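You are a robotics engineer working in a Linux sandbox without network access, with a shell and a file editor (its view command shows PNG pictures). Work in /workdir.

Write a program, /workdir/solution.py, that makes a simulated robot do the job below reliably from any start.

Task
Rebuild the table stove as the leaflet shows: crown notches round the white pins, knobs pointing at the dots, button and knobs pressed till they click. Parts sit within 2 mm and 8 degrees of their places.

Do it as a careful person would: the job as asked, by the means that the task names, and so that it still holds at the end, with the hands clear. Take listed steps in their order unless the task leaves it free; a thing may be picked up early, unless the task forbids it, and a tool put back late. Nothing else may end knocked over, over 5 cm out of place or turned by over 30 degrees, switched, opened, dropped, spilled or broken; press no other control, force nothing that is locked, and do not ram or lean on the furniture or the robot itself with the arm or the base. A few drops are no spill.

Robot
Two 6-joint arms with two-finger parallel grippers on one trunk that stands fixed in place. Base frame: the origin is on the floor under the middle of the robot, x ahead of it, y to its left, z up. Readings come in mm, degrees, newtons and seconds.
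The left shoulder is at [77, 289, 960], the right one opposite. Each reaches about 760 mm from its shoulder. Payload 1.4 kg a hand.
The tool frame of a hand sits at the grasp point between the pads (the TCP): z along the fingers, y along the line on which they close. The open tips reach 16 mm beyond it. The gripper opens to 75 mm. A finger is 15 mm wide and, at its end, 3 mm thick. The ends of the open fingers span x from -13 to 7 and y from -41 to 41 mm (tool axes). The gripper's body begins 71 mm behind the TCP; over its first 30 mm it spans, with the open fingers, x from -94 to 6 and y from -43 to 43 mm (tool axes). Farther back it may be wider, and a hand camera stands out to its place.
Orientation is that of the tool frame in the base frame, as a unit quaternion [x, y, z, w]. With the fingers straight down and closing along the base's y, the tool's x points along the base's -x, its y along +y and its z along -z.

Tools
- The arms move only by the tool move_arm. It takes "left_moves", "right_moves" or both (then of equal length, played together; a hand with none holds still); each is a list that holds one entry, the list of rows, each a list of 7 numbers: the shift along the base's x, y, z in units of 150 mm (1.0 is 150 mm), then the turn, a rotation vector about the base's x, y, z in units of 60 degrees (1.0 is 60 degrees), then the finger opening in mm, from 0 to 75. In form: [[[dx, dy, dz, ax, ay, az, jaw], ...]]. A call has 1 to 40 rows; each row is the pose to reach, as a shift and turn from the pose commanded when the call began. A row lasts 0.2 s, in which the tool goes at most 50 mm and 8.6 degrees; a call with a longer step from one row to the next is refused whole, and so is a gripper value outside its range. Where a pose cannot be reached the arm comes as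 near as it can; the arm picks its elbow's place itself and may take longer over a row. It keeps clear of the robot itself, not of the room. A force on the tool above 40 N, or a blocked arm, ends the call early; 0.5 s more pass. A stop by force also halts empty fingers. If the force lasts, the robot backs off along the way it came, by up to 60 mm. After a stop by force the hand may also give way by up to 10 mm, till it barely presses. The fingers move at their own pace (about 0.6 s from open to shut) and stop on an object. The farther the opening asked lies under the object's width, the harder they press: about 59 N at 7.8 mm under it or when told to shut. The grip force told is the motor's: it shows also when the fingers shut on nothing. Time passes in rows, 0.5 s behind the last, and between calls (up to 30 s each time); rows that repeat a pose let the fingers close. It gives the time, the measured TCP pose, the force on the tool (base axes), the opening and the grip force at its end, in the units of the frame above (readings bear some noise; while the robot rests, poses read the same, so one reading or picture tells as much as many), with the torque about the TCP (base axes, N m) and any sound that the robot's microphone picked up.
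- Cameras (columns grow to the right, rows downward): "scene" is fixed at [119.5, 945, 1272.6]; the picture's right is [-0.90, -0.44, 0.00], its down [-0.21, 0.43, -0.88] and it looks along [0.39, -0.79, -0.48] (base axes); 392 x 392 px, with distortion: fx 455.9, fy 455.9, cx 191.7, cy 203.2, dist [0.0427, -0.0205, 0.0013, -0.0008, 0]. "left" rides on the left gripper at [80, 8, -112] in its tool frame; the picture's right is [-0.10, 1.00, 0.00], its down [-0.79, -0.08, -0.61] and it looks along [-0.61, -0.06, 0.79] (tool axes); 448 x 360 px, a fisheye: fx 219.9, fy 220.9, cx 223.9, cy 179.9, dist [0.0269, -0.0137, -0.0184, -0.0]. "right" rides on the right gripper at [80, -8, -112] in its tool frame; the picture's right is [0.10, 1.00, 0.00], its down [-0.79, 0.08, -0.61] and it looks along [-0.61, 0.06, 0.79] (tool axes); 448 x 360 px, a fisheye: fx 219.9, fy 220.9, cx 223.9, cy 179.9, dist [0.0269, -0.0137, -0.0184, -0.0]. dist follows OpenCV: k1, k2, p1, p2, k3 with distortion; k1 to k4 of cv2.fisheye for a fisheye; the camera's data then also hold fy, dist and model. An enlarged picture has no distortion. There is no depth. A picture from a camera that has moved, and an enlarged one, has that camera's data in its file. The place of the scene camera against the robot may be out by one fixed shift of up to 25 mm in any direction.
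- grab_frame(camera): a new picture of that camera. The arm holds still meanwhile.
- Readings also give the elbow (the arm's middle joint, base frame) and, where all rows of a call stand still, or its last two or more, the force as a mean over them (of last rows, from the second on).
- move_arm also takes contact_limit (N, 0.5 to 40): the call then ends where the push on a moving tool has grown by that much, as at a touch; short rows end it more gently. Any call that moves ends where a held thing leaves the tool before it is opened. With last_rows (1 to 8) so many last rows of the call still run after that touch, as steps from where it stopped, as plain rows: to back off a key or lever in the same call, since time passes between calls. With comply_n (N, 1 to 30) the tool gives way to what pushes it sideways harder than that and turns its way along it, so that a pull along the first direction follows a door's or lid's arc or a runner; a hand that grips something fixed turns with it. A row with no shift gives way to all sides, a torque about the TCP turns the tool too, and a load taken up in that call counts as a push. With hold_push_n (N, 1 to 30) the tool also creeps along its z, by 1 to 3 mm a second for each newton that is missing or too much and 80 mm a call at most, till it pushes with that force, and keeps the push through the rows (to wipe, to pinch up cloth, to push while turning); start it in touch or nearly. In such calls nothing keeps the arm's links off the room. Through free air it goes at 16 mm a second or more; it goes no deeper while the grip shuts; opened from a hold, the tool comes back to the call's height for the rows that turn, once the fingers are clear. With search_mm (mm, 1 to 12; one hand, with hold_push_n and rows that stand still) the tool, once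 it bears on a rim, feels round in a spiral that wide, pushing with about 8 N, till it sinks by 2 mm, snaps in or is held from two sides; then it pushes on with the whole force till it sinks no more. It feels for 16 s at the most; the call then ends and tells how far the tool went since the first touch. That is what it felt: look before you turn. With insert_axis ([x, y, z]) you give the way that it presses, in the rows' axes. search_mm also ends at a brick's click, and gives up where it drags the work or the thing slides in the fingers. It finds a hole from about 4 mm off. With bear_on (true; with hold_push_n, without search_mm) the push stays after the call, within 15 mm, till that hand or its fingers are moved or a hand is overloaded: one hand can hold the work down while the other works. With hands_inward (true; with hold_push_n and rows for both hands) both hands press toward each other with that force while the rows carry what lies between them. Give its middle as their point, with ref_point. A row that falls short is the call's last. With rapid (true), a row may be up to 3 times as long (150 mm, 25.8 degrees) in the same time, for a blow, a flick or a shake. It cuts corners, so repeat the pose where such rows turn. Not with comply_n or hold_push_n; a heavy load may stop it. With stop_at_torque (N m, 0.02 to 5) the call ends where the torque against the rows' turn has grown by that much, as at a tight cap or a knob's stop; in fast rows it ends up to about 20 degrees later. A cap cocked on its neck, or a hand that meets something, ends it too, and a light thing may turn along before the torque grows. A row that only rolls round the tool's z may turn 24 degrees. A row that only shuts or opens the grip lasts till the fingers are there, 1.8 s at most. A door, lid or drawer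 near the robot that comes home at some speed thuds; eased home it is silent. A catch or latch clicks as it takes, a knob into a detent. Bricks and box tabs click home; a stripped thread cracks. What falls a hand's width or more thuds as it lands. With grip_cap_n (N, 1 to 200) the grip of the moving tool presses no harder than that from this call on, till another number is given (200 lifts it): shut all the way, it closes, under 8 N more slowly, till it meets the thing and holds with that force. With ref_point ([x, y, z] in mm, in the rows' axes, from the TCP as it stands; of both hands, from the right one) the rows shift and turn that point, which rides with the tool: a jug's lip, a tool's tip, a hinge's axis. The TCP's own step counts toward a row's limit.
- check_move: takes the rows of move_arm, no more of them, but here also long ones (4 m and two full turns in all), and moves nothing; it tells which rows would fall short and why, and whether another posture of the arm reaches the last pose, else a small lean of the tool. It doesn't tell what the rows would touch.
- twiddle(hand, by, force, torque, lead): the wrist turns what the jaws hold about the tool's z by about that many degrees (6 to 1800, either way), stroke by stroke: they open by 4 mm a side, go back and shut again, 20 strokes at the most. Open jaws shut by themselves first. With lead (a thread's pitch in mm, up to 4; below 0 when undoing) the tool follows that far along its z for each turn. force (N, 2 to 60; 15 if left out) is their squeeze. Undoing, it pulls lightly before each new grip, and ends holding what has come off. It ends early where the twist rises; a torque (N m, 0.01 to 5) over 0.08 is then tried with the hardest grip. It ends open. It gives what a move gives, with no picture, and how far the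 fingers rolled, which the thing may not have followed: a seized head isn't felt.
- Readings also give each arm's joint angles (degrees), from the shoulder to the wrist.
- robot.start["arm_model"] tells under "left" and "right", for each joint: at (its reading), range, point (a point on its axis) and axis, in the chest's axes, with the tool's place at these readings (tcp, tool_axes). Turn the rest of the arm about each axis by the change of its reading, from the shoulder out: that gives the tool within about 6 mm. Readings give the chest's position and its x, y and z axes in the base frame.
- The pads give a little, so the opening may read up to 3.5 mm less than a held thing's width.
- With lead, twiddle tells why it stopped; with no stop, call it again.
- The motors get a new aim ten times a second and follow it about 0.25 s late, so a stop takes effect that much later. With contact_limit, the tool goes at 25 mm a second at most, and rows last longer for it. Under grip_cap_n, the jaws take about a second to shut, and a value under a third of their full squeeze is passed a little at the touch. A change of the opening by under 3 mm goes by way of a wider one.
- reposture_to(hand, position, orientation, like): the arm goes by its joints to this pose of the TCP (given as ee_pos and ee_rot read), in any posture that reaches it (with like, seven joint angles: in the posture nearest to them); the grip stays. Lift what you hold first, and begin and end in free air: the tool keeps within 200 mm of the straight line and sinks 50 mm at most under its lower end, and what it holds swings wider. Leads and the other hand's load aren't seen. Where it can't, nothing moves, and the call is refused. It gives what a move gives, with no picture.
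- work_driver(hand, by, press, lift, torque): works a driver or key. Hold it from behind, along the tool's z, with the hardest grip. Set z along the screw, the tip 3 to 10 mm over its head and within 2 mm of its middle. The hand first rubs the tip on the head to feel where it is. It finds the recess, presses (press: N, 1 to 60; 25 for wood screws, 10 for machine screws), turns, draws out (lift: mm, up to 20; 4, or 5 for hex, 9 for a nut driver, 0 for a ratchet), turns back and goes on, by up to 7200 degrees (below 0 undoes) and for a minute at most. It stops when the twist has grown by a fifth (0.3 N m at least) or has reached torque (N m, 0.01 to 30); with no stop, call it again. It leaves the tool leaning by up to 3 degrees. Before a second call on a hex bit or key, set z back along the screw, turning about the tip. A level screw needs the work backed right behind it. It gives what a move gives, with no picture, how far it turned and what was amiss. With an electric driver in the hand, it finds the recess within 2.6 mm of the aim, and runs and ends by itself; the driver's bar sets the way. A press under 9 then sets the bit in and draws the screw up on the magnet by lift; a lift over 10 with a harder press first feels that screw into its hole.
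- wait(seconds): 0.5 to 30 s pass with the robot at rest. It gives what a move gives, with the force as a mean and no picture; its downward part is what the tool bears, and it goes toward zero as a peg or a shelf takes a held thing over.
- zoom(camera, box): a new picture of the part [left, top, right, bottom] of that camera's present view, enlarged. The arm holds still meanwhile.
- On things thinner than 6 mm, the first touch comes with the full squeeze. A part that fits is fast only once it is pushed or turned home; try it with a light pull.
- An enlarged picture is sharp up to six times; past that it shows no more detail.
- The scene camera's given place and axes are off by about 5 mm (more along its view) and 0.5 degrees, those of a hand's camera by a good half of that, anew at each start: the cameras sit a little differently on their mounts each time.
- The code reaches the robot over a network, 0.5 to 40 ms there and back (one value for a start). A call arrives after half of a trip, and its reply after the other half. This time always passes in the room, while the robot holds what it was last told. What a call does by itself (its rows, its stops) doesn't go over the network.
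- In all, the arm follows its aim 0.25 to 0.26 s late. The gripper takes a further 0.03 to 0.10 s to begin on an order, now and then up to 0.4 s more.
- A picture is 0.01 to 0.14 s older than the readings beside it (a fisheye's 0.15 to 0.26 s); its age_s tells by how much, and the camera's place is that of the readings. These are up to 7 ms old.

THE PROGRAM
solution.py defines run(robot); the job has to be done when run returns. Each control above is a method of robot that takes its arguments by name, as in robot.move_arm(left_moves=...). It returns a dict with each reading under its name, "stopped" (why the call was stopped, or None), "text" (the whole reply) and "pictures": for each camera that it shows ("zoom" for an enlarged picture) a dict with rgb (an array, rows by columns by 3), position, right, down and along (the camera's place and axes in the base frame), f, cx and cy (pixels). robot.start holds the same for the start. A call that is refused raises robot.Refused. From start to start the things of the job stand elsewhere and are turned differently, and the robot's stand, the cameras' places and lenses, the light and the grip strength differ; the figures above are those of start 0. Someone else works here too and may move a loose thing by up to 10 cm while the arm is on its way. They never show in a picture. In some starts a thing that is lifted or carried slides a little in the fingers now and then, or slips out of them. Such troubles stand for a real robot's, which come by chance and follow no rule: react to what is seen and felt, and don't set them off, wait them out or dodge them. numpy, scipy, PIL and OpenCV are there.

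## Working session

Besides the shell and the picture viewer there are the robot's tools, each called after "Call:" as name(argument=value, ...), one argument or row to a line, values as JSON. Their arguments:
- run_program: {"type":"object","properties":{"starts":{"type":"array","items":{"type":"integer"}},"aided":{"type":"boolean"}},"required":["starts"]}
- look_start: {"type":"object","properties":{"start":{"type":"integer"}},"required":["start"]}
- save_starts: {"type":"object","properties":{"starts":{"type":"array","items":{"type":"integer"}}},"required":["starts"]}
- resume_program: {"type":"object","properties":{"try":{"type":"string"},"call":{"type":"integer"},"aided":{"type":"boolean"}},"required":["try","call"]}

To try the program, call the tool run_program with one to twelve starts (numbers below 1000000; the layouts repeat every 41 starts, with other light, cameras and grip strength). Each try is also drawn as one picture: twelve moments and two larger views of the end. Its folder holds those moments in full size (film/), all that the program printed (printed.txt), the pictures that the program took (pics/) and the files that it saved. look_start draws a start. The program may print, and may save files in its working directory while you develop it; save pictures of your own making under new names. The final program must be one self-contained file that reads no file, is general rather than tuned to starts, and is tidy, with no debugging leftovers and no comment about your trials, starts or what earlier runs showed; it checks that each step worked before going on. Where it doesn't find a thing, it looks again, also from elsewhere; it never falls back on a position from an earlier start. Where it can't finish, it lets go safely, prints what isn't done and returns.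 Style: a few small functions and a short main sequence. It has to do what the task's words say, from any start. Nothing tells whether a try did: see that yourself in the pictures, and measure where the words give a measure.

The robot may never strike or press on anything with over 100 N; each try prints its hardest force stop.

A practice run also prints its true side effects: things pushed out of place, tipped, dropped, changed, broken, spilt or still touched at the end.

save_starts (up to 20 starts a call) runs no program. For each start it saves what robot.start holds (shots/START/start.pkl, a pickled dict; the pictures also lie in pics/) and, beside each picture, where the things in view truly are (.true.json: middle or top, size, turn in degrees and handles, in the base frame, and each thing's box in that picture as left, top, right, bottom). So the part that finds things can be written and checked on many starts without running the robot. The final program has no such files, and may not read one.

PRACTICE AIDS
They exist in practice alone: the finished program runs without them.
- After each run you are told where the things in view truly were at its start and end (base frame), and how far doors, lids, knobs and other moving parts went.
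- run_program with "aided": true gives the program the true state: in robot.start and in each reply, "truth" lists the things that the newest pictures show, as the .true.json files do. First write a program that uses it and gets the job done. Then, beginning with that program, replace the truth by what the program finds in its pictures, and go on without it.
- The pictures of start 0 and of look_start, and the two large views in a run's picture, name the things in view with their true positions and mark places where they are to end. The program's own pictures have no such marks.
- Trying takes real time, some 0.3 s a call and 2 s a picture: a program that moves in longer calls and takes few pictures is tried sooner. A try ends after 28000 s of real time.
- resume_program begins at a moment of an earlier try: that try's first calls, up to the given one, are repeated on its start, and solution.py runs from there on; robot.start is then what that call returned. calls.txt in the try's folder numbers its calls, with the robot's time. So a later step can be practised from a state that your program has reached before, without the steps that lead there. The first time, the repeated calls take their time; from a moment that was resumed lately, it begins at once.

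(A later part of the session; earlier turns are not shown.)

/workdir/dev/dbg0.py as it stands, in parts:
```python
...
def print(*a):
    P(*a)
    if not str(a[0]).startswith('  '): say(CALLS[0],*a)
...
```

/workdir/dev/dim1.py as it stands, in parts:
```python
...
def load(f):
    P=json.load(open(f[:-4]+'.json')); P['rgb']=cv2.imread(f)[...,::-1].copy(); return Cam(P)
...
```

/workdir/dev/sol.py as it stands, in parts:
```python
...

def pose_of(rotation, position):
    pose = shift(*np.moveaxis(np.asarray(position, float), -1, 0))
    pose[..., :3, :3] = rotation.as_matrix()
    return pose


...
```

Call:
run_program(
  starts=[31,32,33,34,35,36,37,38,39,40],
  aided=false,
)

```text
start 31: the program ran to its end; ended at 1104 s after 732 calls; force stops 0; side effects: none; picture: runs/037_start31/film.png
truly, at the start (base frame, mm): table stove middle [380.0, 190.0, 784.0], turned -90.0 degrees; large burner crown middle [490.0, -59.0, 761.0], turned -38.0 degrees; large flame ring middle [562.0, -164.0, 745.0], turned -106.0 degrees; large stove cap middle [266.0, -270.0, 747.0], turned -70.0 degrees; stove pan support middle [514.0, 544.0, 771.0], turned 98.0 degrees; small burner crown middle [440.0, -230.0, 761.0], turned -101.0 degrees; small flame ring middle [195.0, -266.0, 745.0], turned -12.0 degrees; small stove cap middle [326.0, -200.0, 754.0], turned 13.0 degrees; stove pan support middle [339.0, 457.0, 775.0], turned 176.0 degrees; stove knob middle [257.0, -37.0, 758.0], turned 112.0 degrees; stove knob middle [191.0, -127.0, 750.0], turned -133.0 degrees; spark button middle [193.0, -191.0, 749.0], turned -152.0 degrees; burner board middle [360.0, -145.0, 747.0], turned -90.0 degrees; stove leaflet middle [651.0, 190.0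, 873.0], turned -91.0 degrees; support board middle [364.0, 479.0, 744.0], turned -89.0 degrees
truly, at the end (base frame, mm): table stove middle [380.0, 190.0, 784.0], turned -90.0 degrees; large burner crown middle [398.0, 278.0, 817.0], turned -90.0 degrees; large flame ring middle [398.0, 279.0, 830.0], turned 173.0 degrees; large stove cap middle [398.0, 279.0, 836.0], turned 50.0 degrees; stove pan support middle [398.0, 278.0, 829.0], turned 0.0 degrees; small burner crown middle [398.0, 101.0, 817.0], turned -90.0 degrees; small flame ring middle [399.0, 101.0, 830.0], turned -76.0 degrees; small stove cap middle [399.0, 101.0, 836.0], turned -142.0 degrees; stove pan support middle [398.0, 102.0, 829.0], turned -90.0 degrees; stove knob middle [283.0, 102.0, 813.0], turned -90.0 degrees; stove knob middle [283.0, 278.0, 813.0], turned -90.0 degrees; spark button middle [283.0, 190.0, 811.0], turned -118.0 degrees; support board middle [364.0, 479.0, 744.0], turned -89.0 degrees; burner board middle [360.0, -145.0, 747.0], turned -90.0 degrees
Trying again: the part slipped out of the fingers
The stove is rebuilt.

start 32: the program ran to its end; ended at 962 s after 651 calls; force stops 0; side effects: none; picture: runs/037_start32/film.png
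truly, at the start (base frame, mm): table stove middle [418.0, 277.0, 784.0], turned -94.0 degrees; large burner crown middle [478.0, 23.0, 761.0], turned -158.0 degrees; large flame ring middle [551.0, -83.0, 753.0], turned -81.0 degrees; large stove cap middle [320.0, 34.0, 754.0], turned -168.0 degrees; stove pan support middle [559.0, 649.0, 771.0], turned 121.0 degrees; small burner crown middle [574.0, -206.0, 753.0], turned -177.0 degrees; small flame ring middle [351.0, -142.0, 753.0], turned -116.0 degrees; small stove cap middle [341.0, -43.0, 754.0], turned -57.0 degrees; stove pan support middle [309.0, 671.0, 771.0], turned -169.0 degrees; stove knob middle [256.0, 22.0, 755.0], turned 10.0 degrees; stove knob middle [242.0, -127.0, 750.0], turned -135.0 degrees; spark button middle [391.0, -192.0, 748.0], turned 50.0 degrees; burner board middle [410.0, -45.0, 747.0], turned -90.0 degrees; support board middle [404.0, 598.0, 744.0], turned -85.0 degrees; stove leaflet middle [705.0, 222.0, 873.0], turned -90.0 degrees
truly, at the end (base frame, mm): table stove middle [418.0, 277.0, 784.0], turned -94.0 degrees; large burner crown middle [442.0, 363.0, 817.0], turned -94.0 degrees; large flame ring middle [443.0, 364.0, 830.0], turned -169.0 degrees; large stove cap middle [443.0, 364.0, 836.0], turned 108.0 degrees; stove pan support middle [430.0, 189.0, 829.0], turned -4.0 degrees; small burner crown middle [429.0, 188.0, 817.0], turned -94.0 degrees; small flame ring middle [429.0, 187.0, 830.0], turned -71.0 degrees; small stove cap middle [429.0, 187.0, 836.0], turned -13.0 degrees; stove pan support middle [443.0, 364.0, 829.0], turned 176.0 degrees; stove knob middle [315.0, 196.0, 813.0], turned -94.0 degrees; stove knob middle [327.0, 372.0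, 813.0], turned -94.0 degrees; spark button middle [321.0, 284.0, 811.0], turned -55.0 degrees; support board middle [404.0, 598.0, 744.0], turned -85.0 degrees
The stove is rebuilt.

start 33: the program ran to its end; ended at 1099 s after 679 calls; force stops 0; side effects: none; picture: runs/037_start33/film.png
truly, at the start (base frame, mm): table stove middle [550.0, 227.0, 784.0], turned -94.0 degrees; large burner crown middle [634.0, -43.0, 761.0], turned -35.0 degrees; large flame ring middle [537.0, -300.0, 745.0], turned 102.0 degrees; large stove cap middle [475.0, -229.0, 746.0], turned 3.0 degrees; stove pan support middle [610.0, 569.0, 775.0], turned 104.0 degrees; small burner crown middle [546.0, -172.0, 761.0], turned 84.0 degrees; small flame ring middle [493.0, -80.0, 753.0], turned 137.0 degrees; small stove cap middle [705.0, -158.0, 746.0], turned 60.0 degrees; stove pan support middle [393.0, 561.0, 775.0], turned 65.0 degrees; stove knob middle [375.0, -78.0, 758.0], turned -131.0 degrees; stove knob middle [359.0, -165.0, 756.0], turned -138.0 degrees; spark button middle [449.0, -293.0, 748.0], turned 161.0 degrees; burner board middle [512.0, -92.0, 747.0], turned -91.0 degrees
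truly, at the end (base frame, mm): table stove middle [550.0, 227.0, 784.0], turned -94.0 degrees; large burner crown middle [574.0, 314.0, 817.0], turned -95.0 degrees; large flame ring middle [574.0, 314.0, 830.0], turned -174.0 degrees; large stove cap middle [574.0, 314.0, 836.0], turned -93.0 degrees; stove pan support middle [561.0, 138.0, 829.0], turned 176.0 degrees; small burner crown middle [561.0, 138.0, 817.0], turned -94.0 degrees; small flame ring middle [561.0, 138.0, 830.0], turned -168.0 degrees; small stove cap middle [561.0, 139.0, 836.0], turned 94.0 degrees; stove pan support middle [575.0, 314.0, 829.0], turned 86.0 degrees; stove knob middle [460.0, 322.0, 813.0], turned -94.0 degrees; stove knob middle [447.0, 147.0, 813.0], turned -94.0 degrees; spark button middle [453.0, 234.0, 811.0], turned 32.0 degrees; support board middle [526.0, 532.0, 744.0], turned -93.0 degrees
Trying again: the large cap is not where it lay
Trying again: the large cap is not where it lay
Trying again: the large cap is not where it lay
The stove is rebuilt.

start 34: the program ran to its end; ended at 1026 s after 675 calls; force stops 0; side effects: none; picture: runs/037_start34/film.png
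truly, at the start (base frame, mm): table stove middle [480.0, 239.0, 784.0], turned -94.0 degrees; large burner crown middle [495.0, -11.0, 761.0], turned 136.0 degrees; large flame ring middle [643.0, -147.0, 745.0], turned 30.0 degrees; large stove cap middle [283.0, 163.0, 746.0], turned 82.0 degrees; stove pan support middle [575.0, 581.0, 771.0], turned -34.0 degrees; small burner crown middle [524.0, -182.0, 761.0], turned -86.0 degrees; small flame ring middle [525.0, -301.0, 745.0], turned -151.0 degrees; small stove cap middle [631.0, -239.0, 746.0], turned 99.0 degrees; stove pan support middle [311.0, 554.0, 775.0], turned -54.0 degrees; stove knob middle [303.0, -12.0, 755.0], turned 92.0 degrees; stove knob middle [429.0, -116.0, 758.0], turned 135.0 degrees; spark button middle [329.0, -202.0, 756.0], turned 175.0 degrees; burner board middle [460.0, -95.0, 747.0], turned -90.0 degrees
truly, at the end (base frame, mm): table stove middle [480.0, 239.0, 784.0], turned -94.0 degrees; large burner crown middle [505.0, 326.0, 817.0], turned -94.0 degrees; large flame ring middle [505.0, 327.0, 830.0], turned 114.0 degrees; large stove cap middle [505.0, 327.0, 836.0], turned -63.0 degrees; stove pan support middle [492.0, 149.0, 829.0], turned -94.0 degrees; small burner crown middle [492.0, 151.0, 817.0], turned -94.0 degrees; small flame ring middle [492.0, 151.0, 830.0], turned 84.0 degrees; small stove cap middle [493.0, 152.0, 836.0], turned 6.0 degrees; stove pan support middle [505.0, 325.0, 829.0], turned -4.0 degrees; stove knob middle [390.0, 334.0, 813.0], turned -93.0 degrees; stove knob middle [377.0, 158.0, 813.0], turned -95.0 degrees; spark button middle [384.0, 246.0, 811.0], turned 10.0 degrees; support board middle [446.0, 537.0, 744.0],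 turned -90.0 degrees; burner board middle [460.0, -95.0, 747.0], turned -90.0 degrees
The stove is rebuilt.

start 35: the program ran to its end; ended at 954 s after 676 calls; force stops 0; side effects: none; picture: runs/037_start35/film.png
truly, at the start (base frame, mm): table stove middle [447.0, 134.0, 784.0], turned -87.0 degrees; large burner crown middle [549.0, -107.0, 761.0], turned 157.0 degrees; large flame ring middle [412.0, -171.0, 753.0], turned 118.0 degrees; large stove cap middle [405.0, -266.0, 761.0], turned 96.0 degrees; stove pan support middle [523.0, 491.0, 771.0], turned -48.0 degrees; small burner crown middle [493.0, -323.0, 753.0], turned -165.0 degrees; small flame ring middle [227.0, -297.0, 745.0], turned -62.0 degrees; small stove cap middle [395.0, -339.0, 746.0], turned -60.0 degrees; stove pan support middle [302.0, 496.0, 771.0], turned -28.0 degrees; stove knob middle [244.0, -24.0, 750.0], turned -168.0 degrees; stove knob middle [327.0, -127.0, 758.0], turned 18.0 degrees; spark button middle [347.0, -279.0, 756.0], turned -159.0 degrees; burner board middle [410.0, -195.0, 747.0], turned -90.0 degrees
truly, at the end (base frame, mm): table stove middle [447.0, 134.0, 784.0], turned -87.0 degrees; large burner crown middle [461.0, 224.0, 817.0], turned -87.0 degrees; large flame ring middle [461.0, 224.0, 830.0], turned 164.0 degrees; large stove cap middle [462.0, 224.0, 836.0], turned 133.0 degrees; stove pan support middle [461.0, 224.0, 829.0], turned -87.0 degrees; small burner crown middle [469.0, 47.0, 817.0], turned -87.0 degrees; small flame ring middle [470.0, 47.0, 830.0], turned 83.0 degrees; small stove cap middle [470.0, 47.0, 836.0], turned -25.0 degrees; stove pan support middle [470.0, 47.0, 829.0],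 turned -177.0 degrees; stove knob middle [346.0, 217.0, 813.0], turned -87.0 degrees; stove knob middle [354.0, 42.0, 813.0], turned -87.0 degrees; spark button middle [350.0, 130.0, 811.0], turned -144.0 degrees; support board middle [404.0, 439.0, 744.0], turned -96.0 degrees; burner board middle [410.0, -195.0, 747.0], turned -90.0 degrees
The stove is rebuilt.

start 36: the program ran to its end; ended at 623 s after 366 calls; force stops 0; side effects: none; picture: runs/037_start36/film.png
truly, at the start (base frame, mm): table stove middle [401.0, 181.0, 784.0], turned -85.0 degrees; large burner crown middle [535.0, -119.0, 761.0], turned -67.0 degrees; large flame ring middle [711.0, -120.0, 745.0], turned -89.0 degrees; large stove cap middle [478.0, -303.0, 746.0], turned 49.0 degrees; stove pan support middle [507.0, 495.0, 775.0], turned 88.0 degrees; small burner crown middle [510.0, -220.0, 761.0], turned -160.0 degrees; small flame ring middle [284.0, -281.0, 745.0], turned -29.0 degrees; small stove cap middle [427.0, -146.0, 754.0], turned 61.0 degrees; stove pan support middle [272.0, 505.0, 775.0], turned -27.0 degrees; stove knob middle [335.0, -80.0, 758.0], turned -127.0 degrees; stove knob middle [309.0, -200.0, 758.0], turned 116.0 degrees; spark button middle [365.0, -288.0, 748.0], turned 125.0 degrees; burner board middle [410.0, -145.0, 747.0], turned -90.0 degrees
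truly, at the end (base frame, mm): table stove middle [401.0, 181.0, 784.0], turned -85.0 degrees; large burner crown middle [411.0, 270.0, 817.0], turned -85.0 degrees; large flame ring middle [760.0, -67.0, 745.0], turned -125.0 degrees; large stove cap middle [478.0, -303.0, 746.0], turned 49.0 degrees; stove pan support middle [507.0, 495.0, 775.0], turned 88.0 degrees; small burner crown middle [427.0, 95.0, 817.0], turned -85.0 degrees; small flame ring middle [427.0, 95.0, 830.0], turned -153.0 degrees; small stove cap middle [427.0, -146.0, 754.0], turned 61.0 degrees; stove pan support middle [272.0, 505.0, 775.0], turned -27.0 degrees; stove knob middle [335.0, -80.0, 758.0], turned -127.0 degrees; stove knob middle [309.0, -200.0, 758.0], turned 116.0 degrees; spark button middle [365.0, -288.0, 748.0], turned 125.0 degrees; support board middle [396.0, 495.0, 744.0], turned -90.0 degrees; burner board middle [410.0, -145.0, 747.0], turned -90.0 degrees
Trying again: the fingers missed the large flame ring
Trying again: no grip was found for the large flame ring
Trying again: no grip was found for the large flame ring
Trying again: no grip was found for the large flame ring
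Trying again: no grip was found for the large flame ring
Trying again: no grip was found for the large flame ring
Trying again: no grip was found for the large flame ring
Trying again: no grip was found for the large flame ring
Trying again: no grip was found for the large flame ring
Trying again: no grip was found for the large flame ring
Trying again: no grip was found for the large flame ring
Trying again: no grip was found for the large flame ring
Trying again: no grip was found for the large flame ring
Trying again: no grip was found for the large flame ring
Trying again: no grip was found for the large flame ring
Trying again: no grip was found for the large flame ring
Trying again: no grip was found for the large flame ring
Trying again: no grip was found for the large flame ring
Trying again: no grip was found for the large flame ring
Trying again: no grip was found for the large flame ring
Trying again: no grip was found for the large flame ring
Trying again: no grip was found for the large flame ring
Trying again: no grip was found for the large flame ring
Not done: large flame ring, small cap, large cap, pan support, pan support, knob, button, knob

start 37: the program ran to its end; ended at 1187 s after 775 calls; force stops 0; side effects: none; picture: runs/037_start37/film.png
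truly, at the start (base frame, mm): table stove middle [503.0, 69.0, 784.0], turned -92.0 degrees; large burner crown middle [610.0, -173.0, 761.0], turned 60.0 degrees; large flame ring middle [459.0, -390.0, 745.0], turned -150.0 degrees; large stove cap middle [596.0, -407.0, 746.0], turned 36.0 degrees; stove pan support middle [628.0, 442.0, 771.0], turned 105.0 degrees; small burner crown middle [752.0, -276.0, 753.0], turned 104.0 degrees; small flame ring middle [404.0, -302.0, 753.0], turned 173.0 degrees; small stove cap middle [365.0, -385.0, 746.0], turned 3.0 degrees; stove pan support middle [405.0, 440.0, 771.0], turned 132.0 degrees; stove knob middle [401.0, -227.0, 758.0], turned 104.0 degrees; stove knob middle [454.0, -272.0, 758.0], turned 131.0 degrees; spark button middle [467.0, -334.0, 756.0], turned 153.0 degrees; burner board middle [510.0, -245.0, 747.0], turned -90.0 degrees
truly, at the end (base frame, mm): table stove middle [503.0, 69.0, 784.0], turned -92.0 degrees; large burner crown middle [524.0, 156.0, 817.0], turned -92.0 degrees; large flame ring middle [525.0, 156.0, 830.0], turned -88.0 degrees; large stove cap middle [526.0, 156.0, 836.0], turned -44.0 degrees; stove pan support middle [519.0, -20.0, 829.0], turned 88.0 degrees; small burner crown middle [518.0, -20.0, 817.0], turned -92.0 degrees; small flame ring middle [519.0, -20.0, 830.0], turned 49.0 degrees; small stove cap middle [519.0, -21.0, 836.0], turned 38.0 degrees; stove pan support middle [525.0, 157.0, 829.0], turned -2.0 degrees; stove knob middle [409.0, 160.0, 813.0], turned -92.0 degrees; stove knob middle [404.0, -16.0, 813.0], turned -92.0 degrees; spark button middle [406.0, 72.0, 811.0], turned 49.0 degrees; burner board middle [510.0, -245.0, 747.0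], turned -90.0 degrees; support board middle [517.0, 397.0, 744.0], turned -88.0 degrees
Trying again: the small cap is not where it lay
The stove is rebuilt.

start 38: the program ran to its end; ended at 1023 s after 709 calls; force stops 0; side effects: none; picture: runs/037_start38/film.png
truly, at the start (base frame, mm): table stove middle [390.0, 194.0, 784.0], turned -89.0 degrees; large burner crown middle [417.0, -127.0, 761.0], turned 62.0 degrees; large flame ring middle [424.0, -317.0, 745.0], turned -15.0 degrees; large stove cap middle [354.0, -315.0, 746.0], turned 90.0 degrees; stove pan support middle [484.0, 514.0, 771.0], turned -102.0 degrees; small burner crown middle [460.0, -220.0, 761.0], turned -160.0 degrees; small flame ring middle [337.0, -48.0, 753.0], turned 100.0 degrees; small stove cap middle [182.0, -28.0, 746.0], turned 127.0 degrees; stove pan support middle [260.0, 572.0, 771.0], turned 94.0 degrees; stove knob middle [280.0, -160.0, 758.0], turned -172.0 degrees; stove knob middle [177.0, -172.0, 750.0], turned -26.0 degrees; spark button middle [255.0, -311.0, 748.0], turned 33.0 degrees; burner board middle [360.0, -145.0, 747.0], turned -90.0 degrees; stove leaflet middle [653.0, 160.0, 873.0], turned -88.0 degrees
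truly, at the end (base frame, mm): table stove middle [390.0, 194.0, 784.0], turned -89.0 degrees; large burner crown middle [406.0, 282.0, 817.0], turned -88.0 degrees; large flame ring middle [407.0, 282.0, 830.0], turned -55.0 degrees; large stove cap middle [407.0, 281.0, 836.0], turned -131.0 degrees; stove pan support middle [405.0, 283.0, 829.0], turned -179.0 degrees; small burner crown middle [410.0, 107.0, 817.0], turned -88.0 degrees; small flame ring middle [411.0, 107.0, 830.0], turned 136.0 degrees; small stove cap middle [411.0, 107.0, 836.0], turned 11.0 degrees; stove pan support middle [410.0, 107.0, 829.0], turned 1.0 degrees; stove knob middle [295.0, 103.0, 813.0], turned -88.0 degrees; stove knob middle [291.0, 279.0, 813.0], turned -89.0 degrees; spark button middle [293.0, 191.0, 811.0], turned -99.0 degrees; support board middle [332.0, 487.0, 744.0], turned -89.0 degrees; burner board middle [359.0, -143.0, 747.0], turned -90.0 degrees
The stove is rebuilt.

start 39: the program ran to its end; ended at 1082 s after 692 calls; force stops 0; side effects: none; picture: runs/037_start39/film.png
truly, at the start (base frame, mm): table stove middle [526.0, 190.0, 784.0], turned -91.0 degrees; large burner crown middle [601.0, -118.0, 761.0], turned 124.0 degrees; large flame ring middle [644.0, -299.0, 745.0], turned 86.0 degrees; large stove cap middle [477.0, -266.0, 750.0], turned 62.0 degrees; stove pan support middle [593.0, 518.0, 775.0], turned 171.0 degrees; small burner crown middle [570.0, -214.0, 761.0], turned -123.0 degrees; small flame ring middle [417.0, -55.0, 753.0], turned 27.0 degrees; small stove cap middle [368.0, -279.0, 746.0], turned 161.0 degrees; stove pan support middle [408.0, 514.0, 775.0], turned -101.0 degrees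; stove knob middle [329.0, -111.0, 750.0], turned 49.0 degrees; stove knob middle [408.0, -186.0, 758.0], turned -59.0 degrees; spark button middle [347.0, -184.0, 748.0], turned 113.0 degrees; burner board middle [510.0, -145.0, 747.0], turned -90.0 degrees
truly, at the end (base frame, mm): table stove middle [526.0, 190.0, 784.0], turned -91.0 degrees; large burner crown middle [545.0, 278.0, 817.0], turned -91.0 degrees; large flame ring middle [545.0, 279.0, 830.0], turned 7.0 degrees; large stove cap middle [546.0, 279.0, 836.0], turned 11.0 degrees; stove pan support middle [544.0, 102.0, 829.0], turned 89.0 degrees; small burner crown middle [543.0, 102.0, 817.0], turned -91.0 degrees; small flame ring middle [543.0, 103.0, 830.0], turned 42.0 degrees; small stove cap middle [543.0, 102.0, 836.0], turned 21.0 degrees; stove pan support middle [545.0, 278.0, 829.0], turned 180.0 degrees; stove knob middle [430.0, 279.0, 813.0], turned -92.0 degrees; stove knob middle [428.0, 103.0, 813.0], turned -90.0 degrees; spark button middle [429.0, 191.0, 811.0], turned 156.0 degrees; support board middle [515.0, 494.0, 744.0], turned -92.0 degrees; burner board middle [511.0, -145.0, 747.0], turned -90.0 degrees
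Trying again: the part slipped out of the fingers
The stove is rebuilt.

start 40: the program ran to its end; ended at 1107 s after 722 calls; force stops 0; side effects: none; picture: runs/037_start40/film.png
truly, at the start (base frame, mm): table stove middle [451.0, 192.0, 784.0], turned -89.0 degrees; large burner crown middle [589.0, -59.0, 761.0], turned 14.0 degrees; large flame ring middle [504.0, -157.0, 753.0], turned -75.0 degrees; large stove cap middle [426.0, -95.0, 754.0], turned 109.0 degrees; stove pan support middle [596.0, 545.0, 771.0], turned 92.0 degrees; small burner crown middle [659.0, -235.0, 753.0], turned 127.0 degrees; small flame ring middle [279.0, 32.0, 745.0], turned -179.0 degrees; small stove cap middle [427.0, -251.0, 754.0], turned -111.0 degrees; stove pan support middle [367.0, 528.0, 775.0], turned 22.0 degrees; stove knob middle [347.0, -86.0, 758.0], turned -111.0 degrees; stove knob middle [373.0, -173.0, 758.0], turned -92.0 degrees; spark button middle [359.0, -267.0, 749.0], turned 174.0 degrees; burner board middle [460.0, -145.0, 747.0], turned -90.0 degrees; support board middle [460.0, 480.0, 744.0], turned -90.0 degrees
truly, at the end (base frame, mm): table stove middle [451.0, 192.0, 784.0], turned -89.0 degrees; large burner crown middle [468.0, 280.0, 817.0], turned -89.0 degrees; large flame ring middle [468.0, 279.0, 830.0], turned -176.0 degrees; large stove cap middle [469.0, 279.0, 836.0], turned 164.0 degrees; stove pan support middle [468.0, 280.0, 829.0], turned 1.0 degrees; small burner crown middle [470.0, 104.0, 817.0], turned -90.0 degrees; small flame ring middle [471.0, 104.0, 830.0], turned -173.0 degrees; small stove cap middle [470.0, 103.0, 836.0], turned 120.0 degrees; stove pan support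 middle [470.0, 103.0, 829.0], turned 1.0 degrees; stove knob middle [355.0, 102.0, 813.0], turned -90.0 degrees; stove knob middle [352.0, 278.0, 813.0], turned -88.0 degrees; spark button middle [354.0, 190.0, 811.0], turned -45.0 degrees; support board middle [460.0, 480.0, 744.0], turned -90.0 degrees; burner board middle [460.0, -145.0, 747.0], turned -90.0 degrees
Trying again: the small flame ring is not where it lay
The stove is rebuilt.
```

View /workdir/runs/037_start36/film.png

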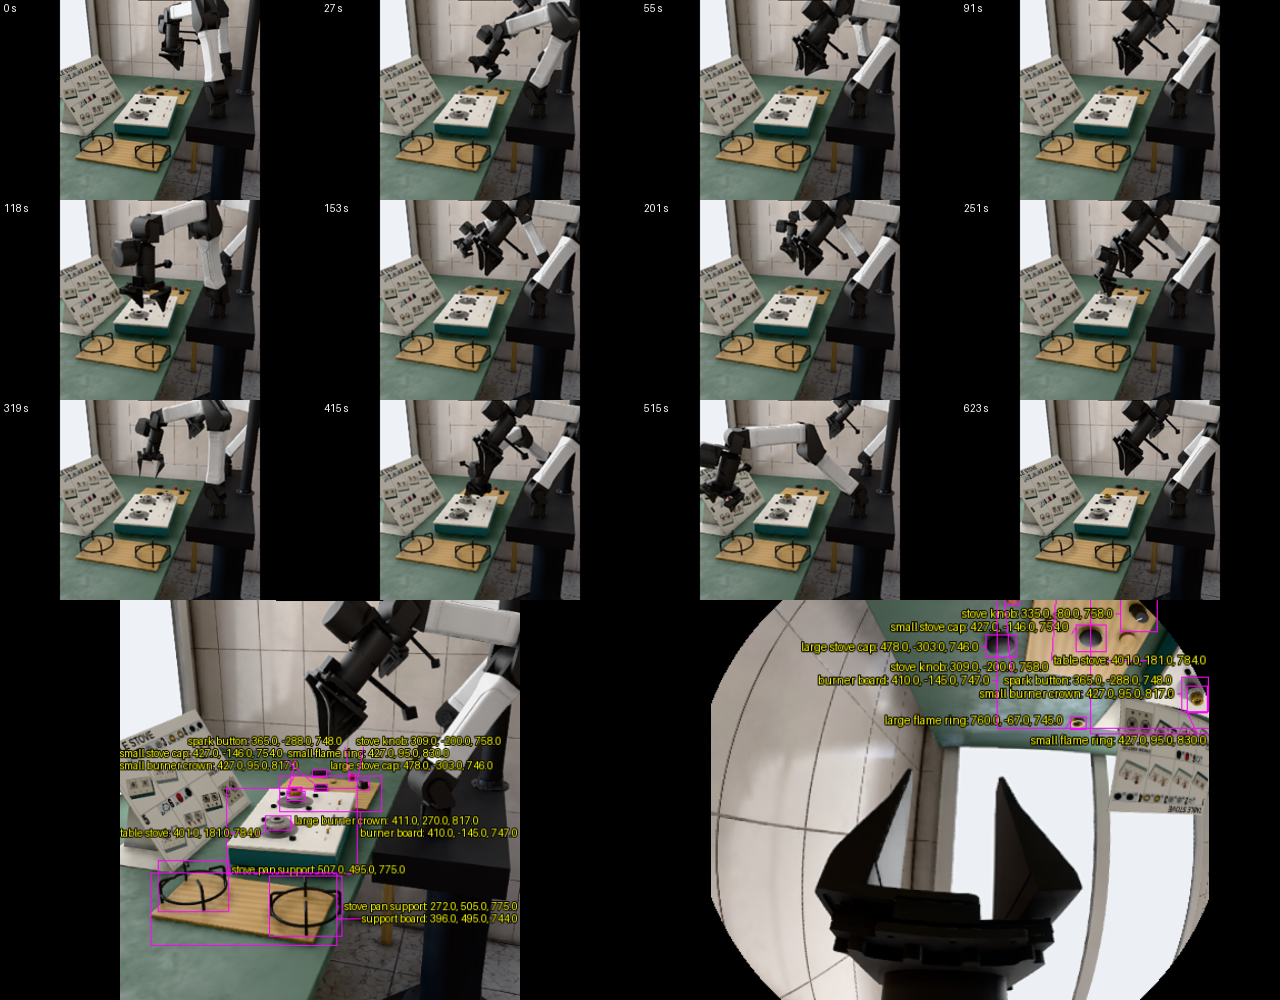

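View /workdir/runs/037_start33/film.png

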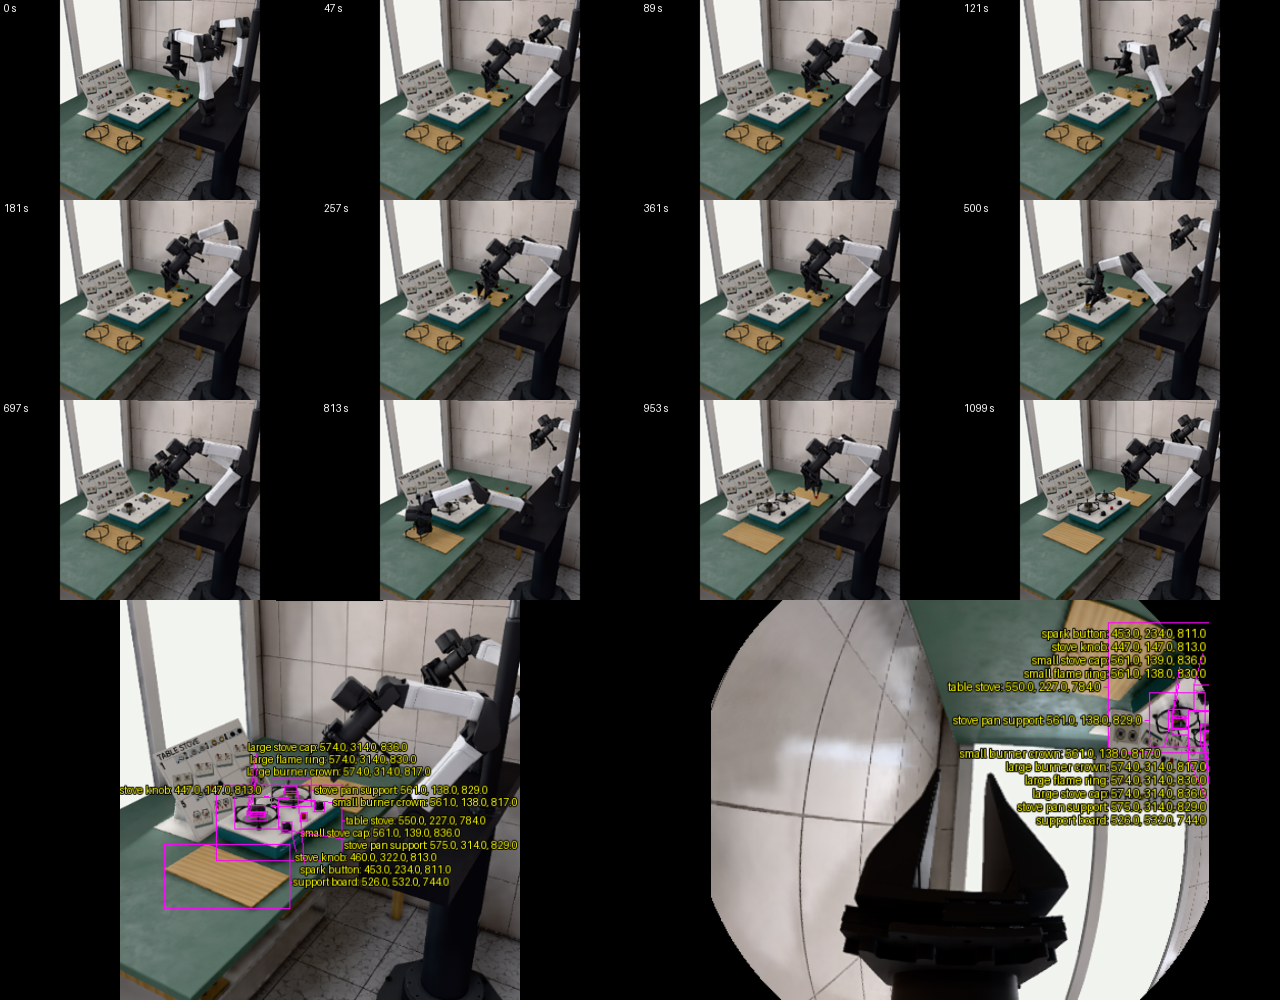

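```bash
cd /workdir && cp solution.py dev/clean_037.py && ls runs/037_start36 && ls runs/037_start36/pics | wc -l && wc -l runs/037_start36/calls.txt && cut -c1-150 runs/037_start36/calls.txt | sed -n 225,310p; cat dev/dbg0.py
```

```text
calls.txt
film
film.png
pics
printed.txt
solution.py
274
366 runs/037_start36/calls.txt
225 415.3 s zoom
226 416.5 s move_arm
227 417.7 s move_arm
228 418.8 s move_arm
229 418.8 s zoom
230 418.9 s zoom
231 420.1 s move_arm
232 421.3 s move_arm
233 422.4 s move_arm
234 422.4 s zoom
235 422.5 s zoom
236 423.7 s move_arm
237 424.9 s move_arm
238 426.0 s move_arm
239 426.1 s zoom
240 428.1 s move_arm
241 429.0 s move_arm
242 430.1 s move_arm
243 432.1 s move_arm
244 432.1 s zoom
245 432.3 s zoom
246 437.2 s move_arm
247 440.9 s move_arm
248 441.0 s zoom
249 445.0 s move_arm
250 445.0 s zoom
251 447.8 s move_arm
252 448.9 s move_arm
253 450.1 s move_arm
254 451.2 s move_arm
255 451.3 s zoom
256 452.7 s move_arm
257 455.1 s move_arm
258 456.2 s move_arm
259 457.6 s move_arm
260 459.1 s move_arm
261 462.3 s move_arm
262 465.2 s move_arm
263 465.3 s zoom
264 467.8 s move_arm
265 467.9 s zoom
266 470.8 s move_arm
267 470.9 s zoom
268 473.5 s move_arm
269 473.5 s zoom
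270 476.3 s move_arm
271 476.3 s zoom
272 479.5 s move_arm
273 479.5 s zoom
274 482.1 s move_arm
275 482.2 s zoom
276 484.9 s move_arm
277 485.0 s zoom
278 487.9 s move_arm
279 490.9 s move_arm
280 490.9 s zoom
281 493.3 s move_arm
282 493.3 s zoom
283 498.5 s move_arm
284 498.6 s zoom
285 501.6 s move_arm
286 501.6 s zoom
287 505.0 s move_arm
288 505.0 s zoom
289 509.1 s move_arm
290 511.6 s move_arm
291 511.7 s zoom
292 515.2 s move_arm
293 515.3 s zoom
294 518.3 s move_arm
295 518.3 s zoom
296 521.7 s move_arm
297 521.7 s zoom
298 524.7 s move_arm
299 524.8 s zoom
300 527.3 s move_arm
301 527.4 s zoom
302 529.9 s move_arm
303 530.0 s zoom
304 531.9 s move_arm
305 532.0 s zoom
306 535.4 s move_arm
307 535.4 s zoom
308 537.8 s move_arm
309 537.8 s zoom
310 543.0 s move_arm


# ---- development hooks
import pickle, time, traceback, os, re
np.set_printoptions(precision=2, suppress=True, linewidth=170)
LOG=[]; MOVES=[]; T0=time.time(); LAST={}; CALLS=[0]; BENCH=[]; VIEW=[]
ALL=open('all.txt','w'); say=print
def P(*a): say('%4d %4.0f'%(CALLS[0],LAST.get('clock',0)),*a,file=ALL,flush=True)
def print(*a):
    P(*a)
    if not str(a[0]).startswith('  '): say(CALLS[0],*a)
def wrap(name,owner=None):
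    def deco(f):
        old=getattr(owner,name) if owner else globals()[name]
        new=lambda *a,**k:f(old,*a,**k)
        setattr(owner,name,new) if owner else globals().__setitem__(name,new)
    return deco
class Spy:
    def __init__(s,r): s.r=r; s.start=r.start; s.Refused=r.Refused
    def __getattr__(s,n):
        def f(**k):
            o=getattr(s.r,n)(**k); CALLS[0]+=1; LAST.update(o); return o
        return f
@wrap('look',Arm)
def _(old,self,points):
    v=old(self,points); v.n=len(LOG); v.tool=self.tool
    LOG.append(dict(kind='look',side=self.side,rgb=v.rgb,f=v.focal,c=v.centre,pose=v.pose.copy(),reading=self.reading.copy(),gap=self.gap,flaws=self.flaws.copy(),mount=self.mount,tool=self.tool,tag=traceback.extract_stack()[-3].name,fits=[],call=CALLS[0],white=self.white.copy(),truth=LAST.get('truth'))); VIEW[:]=[v]; return v
def extra(r): return ' | '.join(l for l in r['text'].split('\n') if l.strip() and not l.startswith(('left_','right_','chest','clock','left joints','right joints')))[:230]
@wrap('note',Arm)
def _(old,self,reply):
    old(self,reply); self.force=np.array(reply[self.side+'_contact_force'])
@wrap('play',Arm)
def _(old,self,readings,**o):
    try: r=old(self,readings,**o)
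    except Mishap as m: P('  move raised',m,'z %.1f'%self.tool[2,3],'gap',self.gap,extra(LAST)); raise
    d=apart(self.reading,readings[-1]); x=extra(r); MOVES.append(dict(call=CALLS[0],side=self.side,stack=[f.name for f in traceback.extract_stack() if f.name not in ('_','<lambda>')][-4:],cmd=readings[-1],aim=self.aim,reading=self.reading,tool=self.tool,F=self.force,gap=self.gap,stopped=r['stopped']))
    if r['stopped'] or d[0]>12 or 'hold_push_n' in o or re.search('reach|short|sound|click|thud|heard',x): P('  move',self.side[0],{k:v for k,v in o.items() if k!='insert_axis'},np.array(d),'z %.1f'%self.tool[2,3],'F',self.force,x)
    return r
@wrap('find_stove')
def _(old,view,sides=(1,-1)):
    r=old(view,sides)
    if not r: P('no stove in',view.n)
    return r
def note(view,kind,fit): LOG[view.n]['fits'].append((kind.name,fit.pose,fit.score))
@wrap('track')
def _(old,view,kind,pose,play,*k):
    f=old(view,kind,pose,play,*k); LOG[view.n]['prior']=pose; note(view,kind,f); P('  v%d'%view.n,LOG[view.n]['tag'],'%.2f'%f.score,to_twist(inv(pose)@f.pose).round(1)); return f
@wrap('close_in')
def _(old,view,shape,*a):
    f=old(view,shape,*a)
    if isinstance(shape,Assembly): view.stoves=getattr(view,'stoves',[])+[f]
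    return f
@wrap('seat_seen')
def _(old,bench,leg,seat,pose):
    try: return old(bench,leg,seat,pose)
    finally:
        view=VIEW[0]; f=max(view.stoves,key=lambda f:f.score); LOG[view.n]['fits'].append(('stove',f.pose,f.score))
        LOG[view.n].update(part=(seat.kind.name,pose),built=[(p.kind.name,p.seat.pose) for p in bench.parts if p.seat],large=bench.large_side,seat=seat.pose,stove=bench.stove)
        P('  v%d'%view.n,'stove %.2f'%f.score,to_twist(inv(bench.stove@seat.pose)@f.pose@seat.pose).round(1))
@wrap('identify')
def _(old,bench,view,spot,kinds):
    LOG[view.n].update(spot=spot,kinds=[k.name for k in kinds],state=snapshot(bench)); r=old(bench,view,spot,kinds)
    for k,f in sorted(r,key=lambda c:c[1].score): note(view,k,f)
    P('v%d'%view.n,spot.round(),*(['%s %.2f %s tilt %.0f;'%(k.name,f.score,f.pose[:3,3].round(),lean(f.pose)) for k,f in r] or ['nothing'])); return r
@wrap('move')
def _(old,bench,leg,seat):
    P('LEG',leg.way,leg.part.kind.name,leg.arm.side,'cost %.1f tilt %.0f off %.0f'%(leg.cost,180-lean(leg.grip),norm(apply(leg.grip,leg.part.kind.pinch)[:2])),leg.part.pose[:3,3].round(),'->',leg.goal[:3,3].round()); old(bench,leg,seat)
@wrap('pick')
def _(old,leg):
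    try: old(leg)
    finally:
        if leg.held is not None: P('  gap %.1f'%leg.arm.gap,'off',to_twist(leg.grip@leg.held).round(1))
@wrap('misplacement')
def _(old,bench,leg):
    m=old(bench,leg); P('  seated?',leg.part.kind.name,(m/(6,5.5,2.4,4.5,.7)).round(2)); return m
@wrap('colour_share')
def _(old,view,kind,pose):
    c=old(view,kind,pose)
    if traceback.extract_stack()[-3].name=='shows_under': P('  brass %.2f'%c,'px',((view.silhouette(hulls_of(kind,pose))&view.clear)>0).sum(),'facing %.2f'%facing(view,kind,pose))
    return c
@wrap('review')
def _(old,bench):
    P('REVIEW'); s=bench.stove; old(bench); P('  reviewed',to_twist(inv(s)@bench.stove).round(1))
@wrap('scan')
def _(old,bench,area):
    LOG.append(snapshot(bench)); v=old(bench,area); P('scan',len(v),'views',[k.name for k in bench.missing()][:3]); return v
@wrap('press')
def _(old,arm,target,seat):
    n=CALLS[0]; r=old(arm,target,seat); P('  press',r,'calls',CALLS[0]-n,(arm.tool-target)[:3,3].round(1),'F',arm.force); return r
@wrap('lower')
def _(old,arm,target,*a):
    s=old(arm,target,*a)
    if abs(s)>1.2: P('  lower short %.1f'%s,(arm.tool-target)[:2,3].round(1),'F',arm.force)
    return s
@wrap('insert')
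def _(old,arm,target,seat):
    n=CALLS[0]; r=old(arm,target,seat); P('  insert',r,'calls',CALLS[0]-n,(arm.tool-target)[:3,3].round(1),'F',arm.force); return r
def snapshot(b):
    ar=[dict(white=a.white,flaws=a.flaws,jaw=a.jaw,aim=a.aim,mount=a.mount,fisheye={k:(v if k!='rgb' else np.zeros((360,448,0))) for k,v in a.fisheye.items()}) for a in b.arms]
    return dict(kind='state',call=CALLS[0],arms=ar,stove=b.stove,home=b.home,large=b.large_side,boards=list(b.boards),pegs=list(b.pegs),working=b.arms.index(b.working) if b.working else None,
                parts=[(p.kind.name,p.pose,p.seat.pose if p.seat else None) for p in b.parts])
def restore(robot,st):
    arms=[]
    for side,d in zip(('left','right'),st['arms']):
        a=Arm.__new__(Arm); a.robot,a.side=robot,side; a.foot=np.array([60.,300. if side=='left' else -300.,960.]); a.white=np.ones(3); a.__dict__.update(d); a.sounds=''; arms.append(a)
        if robot: a.note(robot.start)
        else: a.reading=a.aim; a.gap=a.jaw
    b=Bench(arms,st['stove'],st['large']); b.home,b.boards,b.pegs=st['home'],st['boards'],st['pegs']; b.working=None if st['working'] is None else arms[st['working']]
    K={k.name:k for k in KINDS}; seats=b.seats
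    b.parts=[Part(K[n],p,None if s is None else min((t for t in seats if t.kind is K[n]),key=lambda t:norm(t.pose-s))) for n,p,s in st['parts']]
    return b
@wrap('plan')
def _(old,bench,part,seat):
    LOG.append(snapshot(bench)); return old(bench,part,seat)
@wrap('survey')
def _(old,bench):
    P('stove',bench.home.round(1),'%.1f'%heading(bench.stove),bench.large_side,'c',[a.flaws[16:].round() for a in bench.arms]); old(bench)
@wrap('run')
def _(old,robot):
    robot=Spy(robot)
    try:
        old(robot)
    except Exception: print(traceback.format_exc()[-900:])
    finally:
        pickle.dump(LOG,open('log.pkl','wb')); pickle.dump(MOVES,open('moves.pkl','wb')); print('END calls',CALLS[0],'pics',sum(e['kind']=='look' for e in LOG),'real %.0f cpu %.0f'%(time.time()-T0,time.process_time()))
```

```bash
cd /workdir && ls runs/037_start36/pics | grep png | sed -n 82,110p | tr '\n' ' '; python - <<'EOF'
import glob,json,cv2,numpy as np
fs=sorted(glob.glob('runs/037_start36/pics/*.png'))
print(len(fs), fs[:5])
calls=[l.split() for l in open('runs/037_start36/calls.txt')]
z=[int(c[0]) for c in calls if c[3]=='zoom']
print(len(z), [ (i,c) for i,c in enumerate(z) if 244<=c<=270])
EOF
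```

```text
277_zoom.png 282_zoom.png 283_zoom.png 287_zoom.png 289_zoom.png 294_zoom.png 303_zoom.png 305_zoom.png 307_zoom.png 309_zoom.png 311_zoom.png 313_zoom.png 315_zoom.png 317_zoom.png 321_zoom.png 323_zoom.png 325_zoom.png 327_zoom.png 329_zoom.png 332_zoom.png 335_zoom.png 337_zoom.png 339_zoom.png 341_zoom.png 343_zoom.png 345_zoom.png 347_zoom.png 349_zoom.png 351_zoom.png 137 ['runs/037_start36/pics/000_left.png', 'runs/037_start36/pics/000_right.png', 'runs/037_start36/pics/000_scene.png', 'runs/037_start36/pics/004_zoom.png', 'runs/037_start36/pics/008_zoom.png']
134 [(79, 244), (80, 245), (81, 248), (82, 250), (83, 255), (84, 263), (85, 265), (86, 267), (87, 269)]
```

```bash
cd /workdir && python - <<'EOF'
import glob,json,cv2,numpy as np
fs=sorted(glob.glob('runs/037_start36/pics/*_zoom.png'))
ims=[]
for i in (81,82,83,84,85,86):
    im=cv2.imread(fs[i]); j=json.load(open(fs[i][:-3]+'json'))
    print(i,fs[i],im.shape,{k:(np.round(v,2).tolist() if not isinstance(v,str) else v) for k,v in j.items() if k in('position','along','f')})
    im=cv2.resize(im,(430,430)); cv2.putText(im,str(i),(5,20),0,0.7,(0,0,255),2); ims.append(im)
cv2.imwrite('v/m.png',np.vstack([np.hstack(ims[:3]),np.hstack(ims[3:])]))
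EOF
ls dev | tr '\n' ' '
```

```text
81 runs/037_start36/pics/287_zoom.png (448, 448, 3) {'position': [609.8, -236.4, 827.1], 'along': [0.65, 0.76, -0.02], 'f': 758.9}
82 runs/037_start36/pics/289_zoom.png (448, 448, 3) {'position': [613.2, -231.9, 809.6], 'along': [0.65, 0.76, 0.03], 'f': 738.0}
83 runs/037_start36/pics/294_zoom.png (448, 448, 3) {'position': [613.2, -233.8, 777.7], 'along': [0.65, 0.76, 0.03], 'f': 831.9}
84 runs/037_start36/pics/303_zoom.png (448, 448, 3) {'position': [540.4, -136.6, 1036.4], 'along': [0.71, -0.32, -0.63], 'f': 971.7}
85 runs/037_start36/pics/305_zoom.png (448, 448, 3) {'position': [529.1, -114.2, 1055.1], 'along': [0.29, -0.59, -0.76], 'f': 389.3}
86 runs/037_start36/pics/307_zoom.png (448, 448, 3) {'position': [406.7, -193.3, 1090.8], 'along': [-0.19, -0.09, -0.98], 'f': 253.2}
build.sh cal1.py cal2.py cal3.py clean_037.py dbg0.py dbg1.py dbg2.py dbg3.py dbg4.py dbg5.py dim1.py dim2.py dimfit.py e1.py e2.py e3.py e4.py e5.py e6.py e7.py e8.py e9.py ed.py explib.py explib2.py fit.py fr1.py geo.py joint.pkl joint.py joint2.pkl kin.py lay.py lint.py mont.py o1.txt o2.txt obs1.pkl old_views.py oldv.pkl parts.py parts2.py parts3.py parts4.py parts5.py poses.pkl res.py resume.py sol.py sol_035.py solold.py src_017 src_018 src_024 src_026 src_027 src_028 src_029 src_031 src_033 src_035 src_036 st.py t1.py t10.py t11.py t12.py t13.py t14.py t15.py t16.py t17.py t18.py t19.py t2.py t20.py t21.py t22.py t23.py t24.py t25.py t26.py t27.py t28.py t3.py t30.py t31.py t32.py t33.py t34.py t35.py t36.py t37.py t38.py t39.py t4.py t40.py t41.py t42.py t43.py t44.py t45.py t46.py t47.py t48.py t49.py t5.py t50.py t51.py t52.py t53.py t54.py t55.py t56.py t57.py t58.py t59.py t6.py t60.py t61.py t62.py t63.py t64.py t65.py t66.py t67.py t68.py t69.py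 t7.py t70.py t71.py t72.py t73.py t74.py t75.py t76.py t77.py t78.py t79.py t8.py t80.py t81.py t82.py t83.py t84.py t85.py t86.py t9.py truths.pkl ut.py 
```

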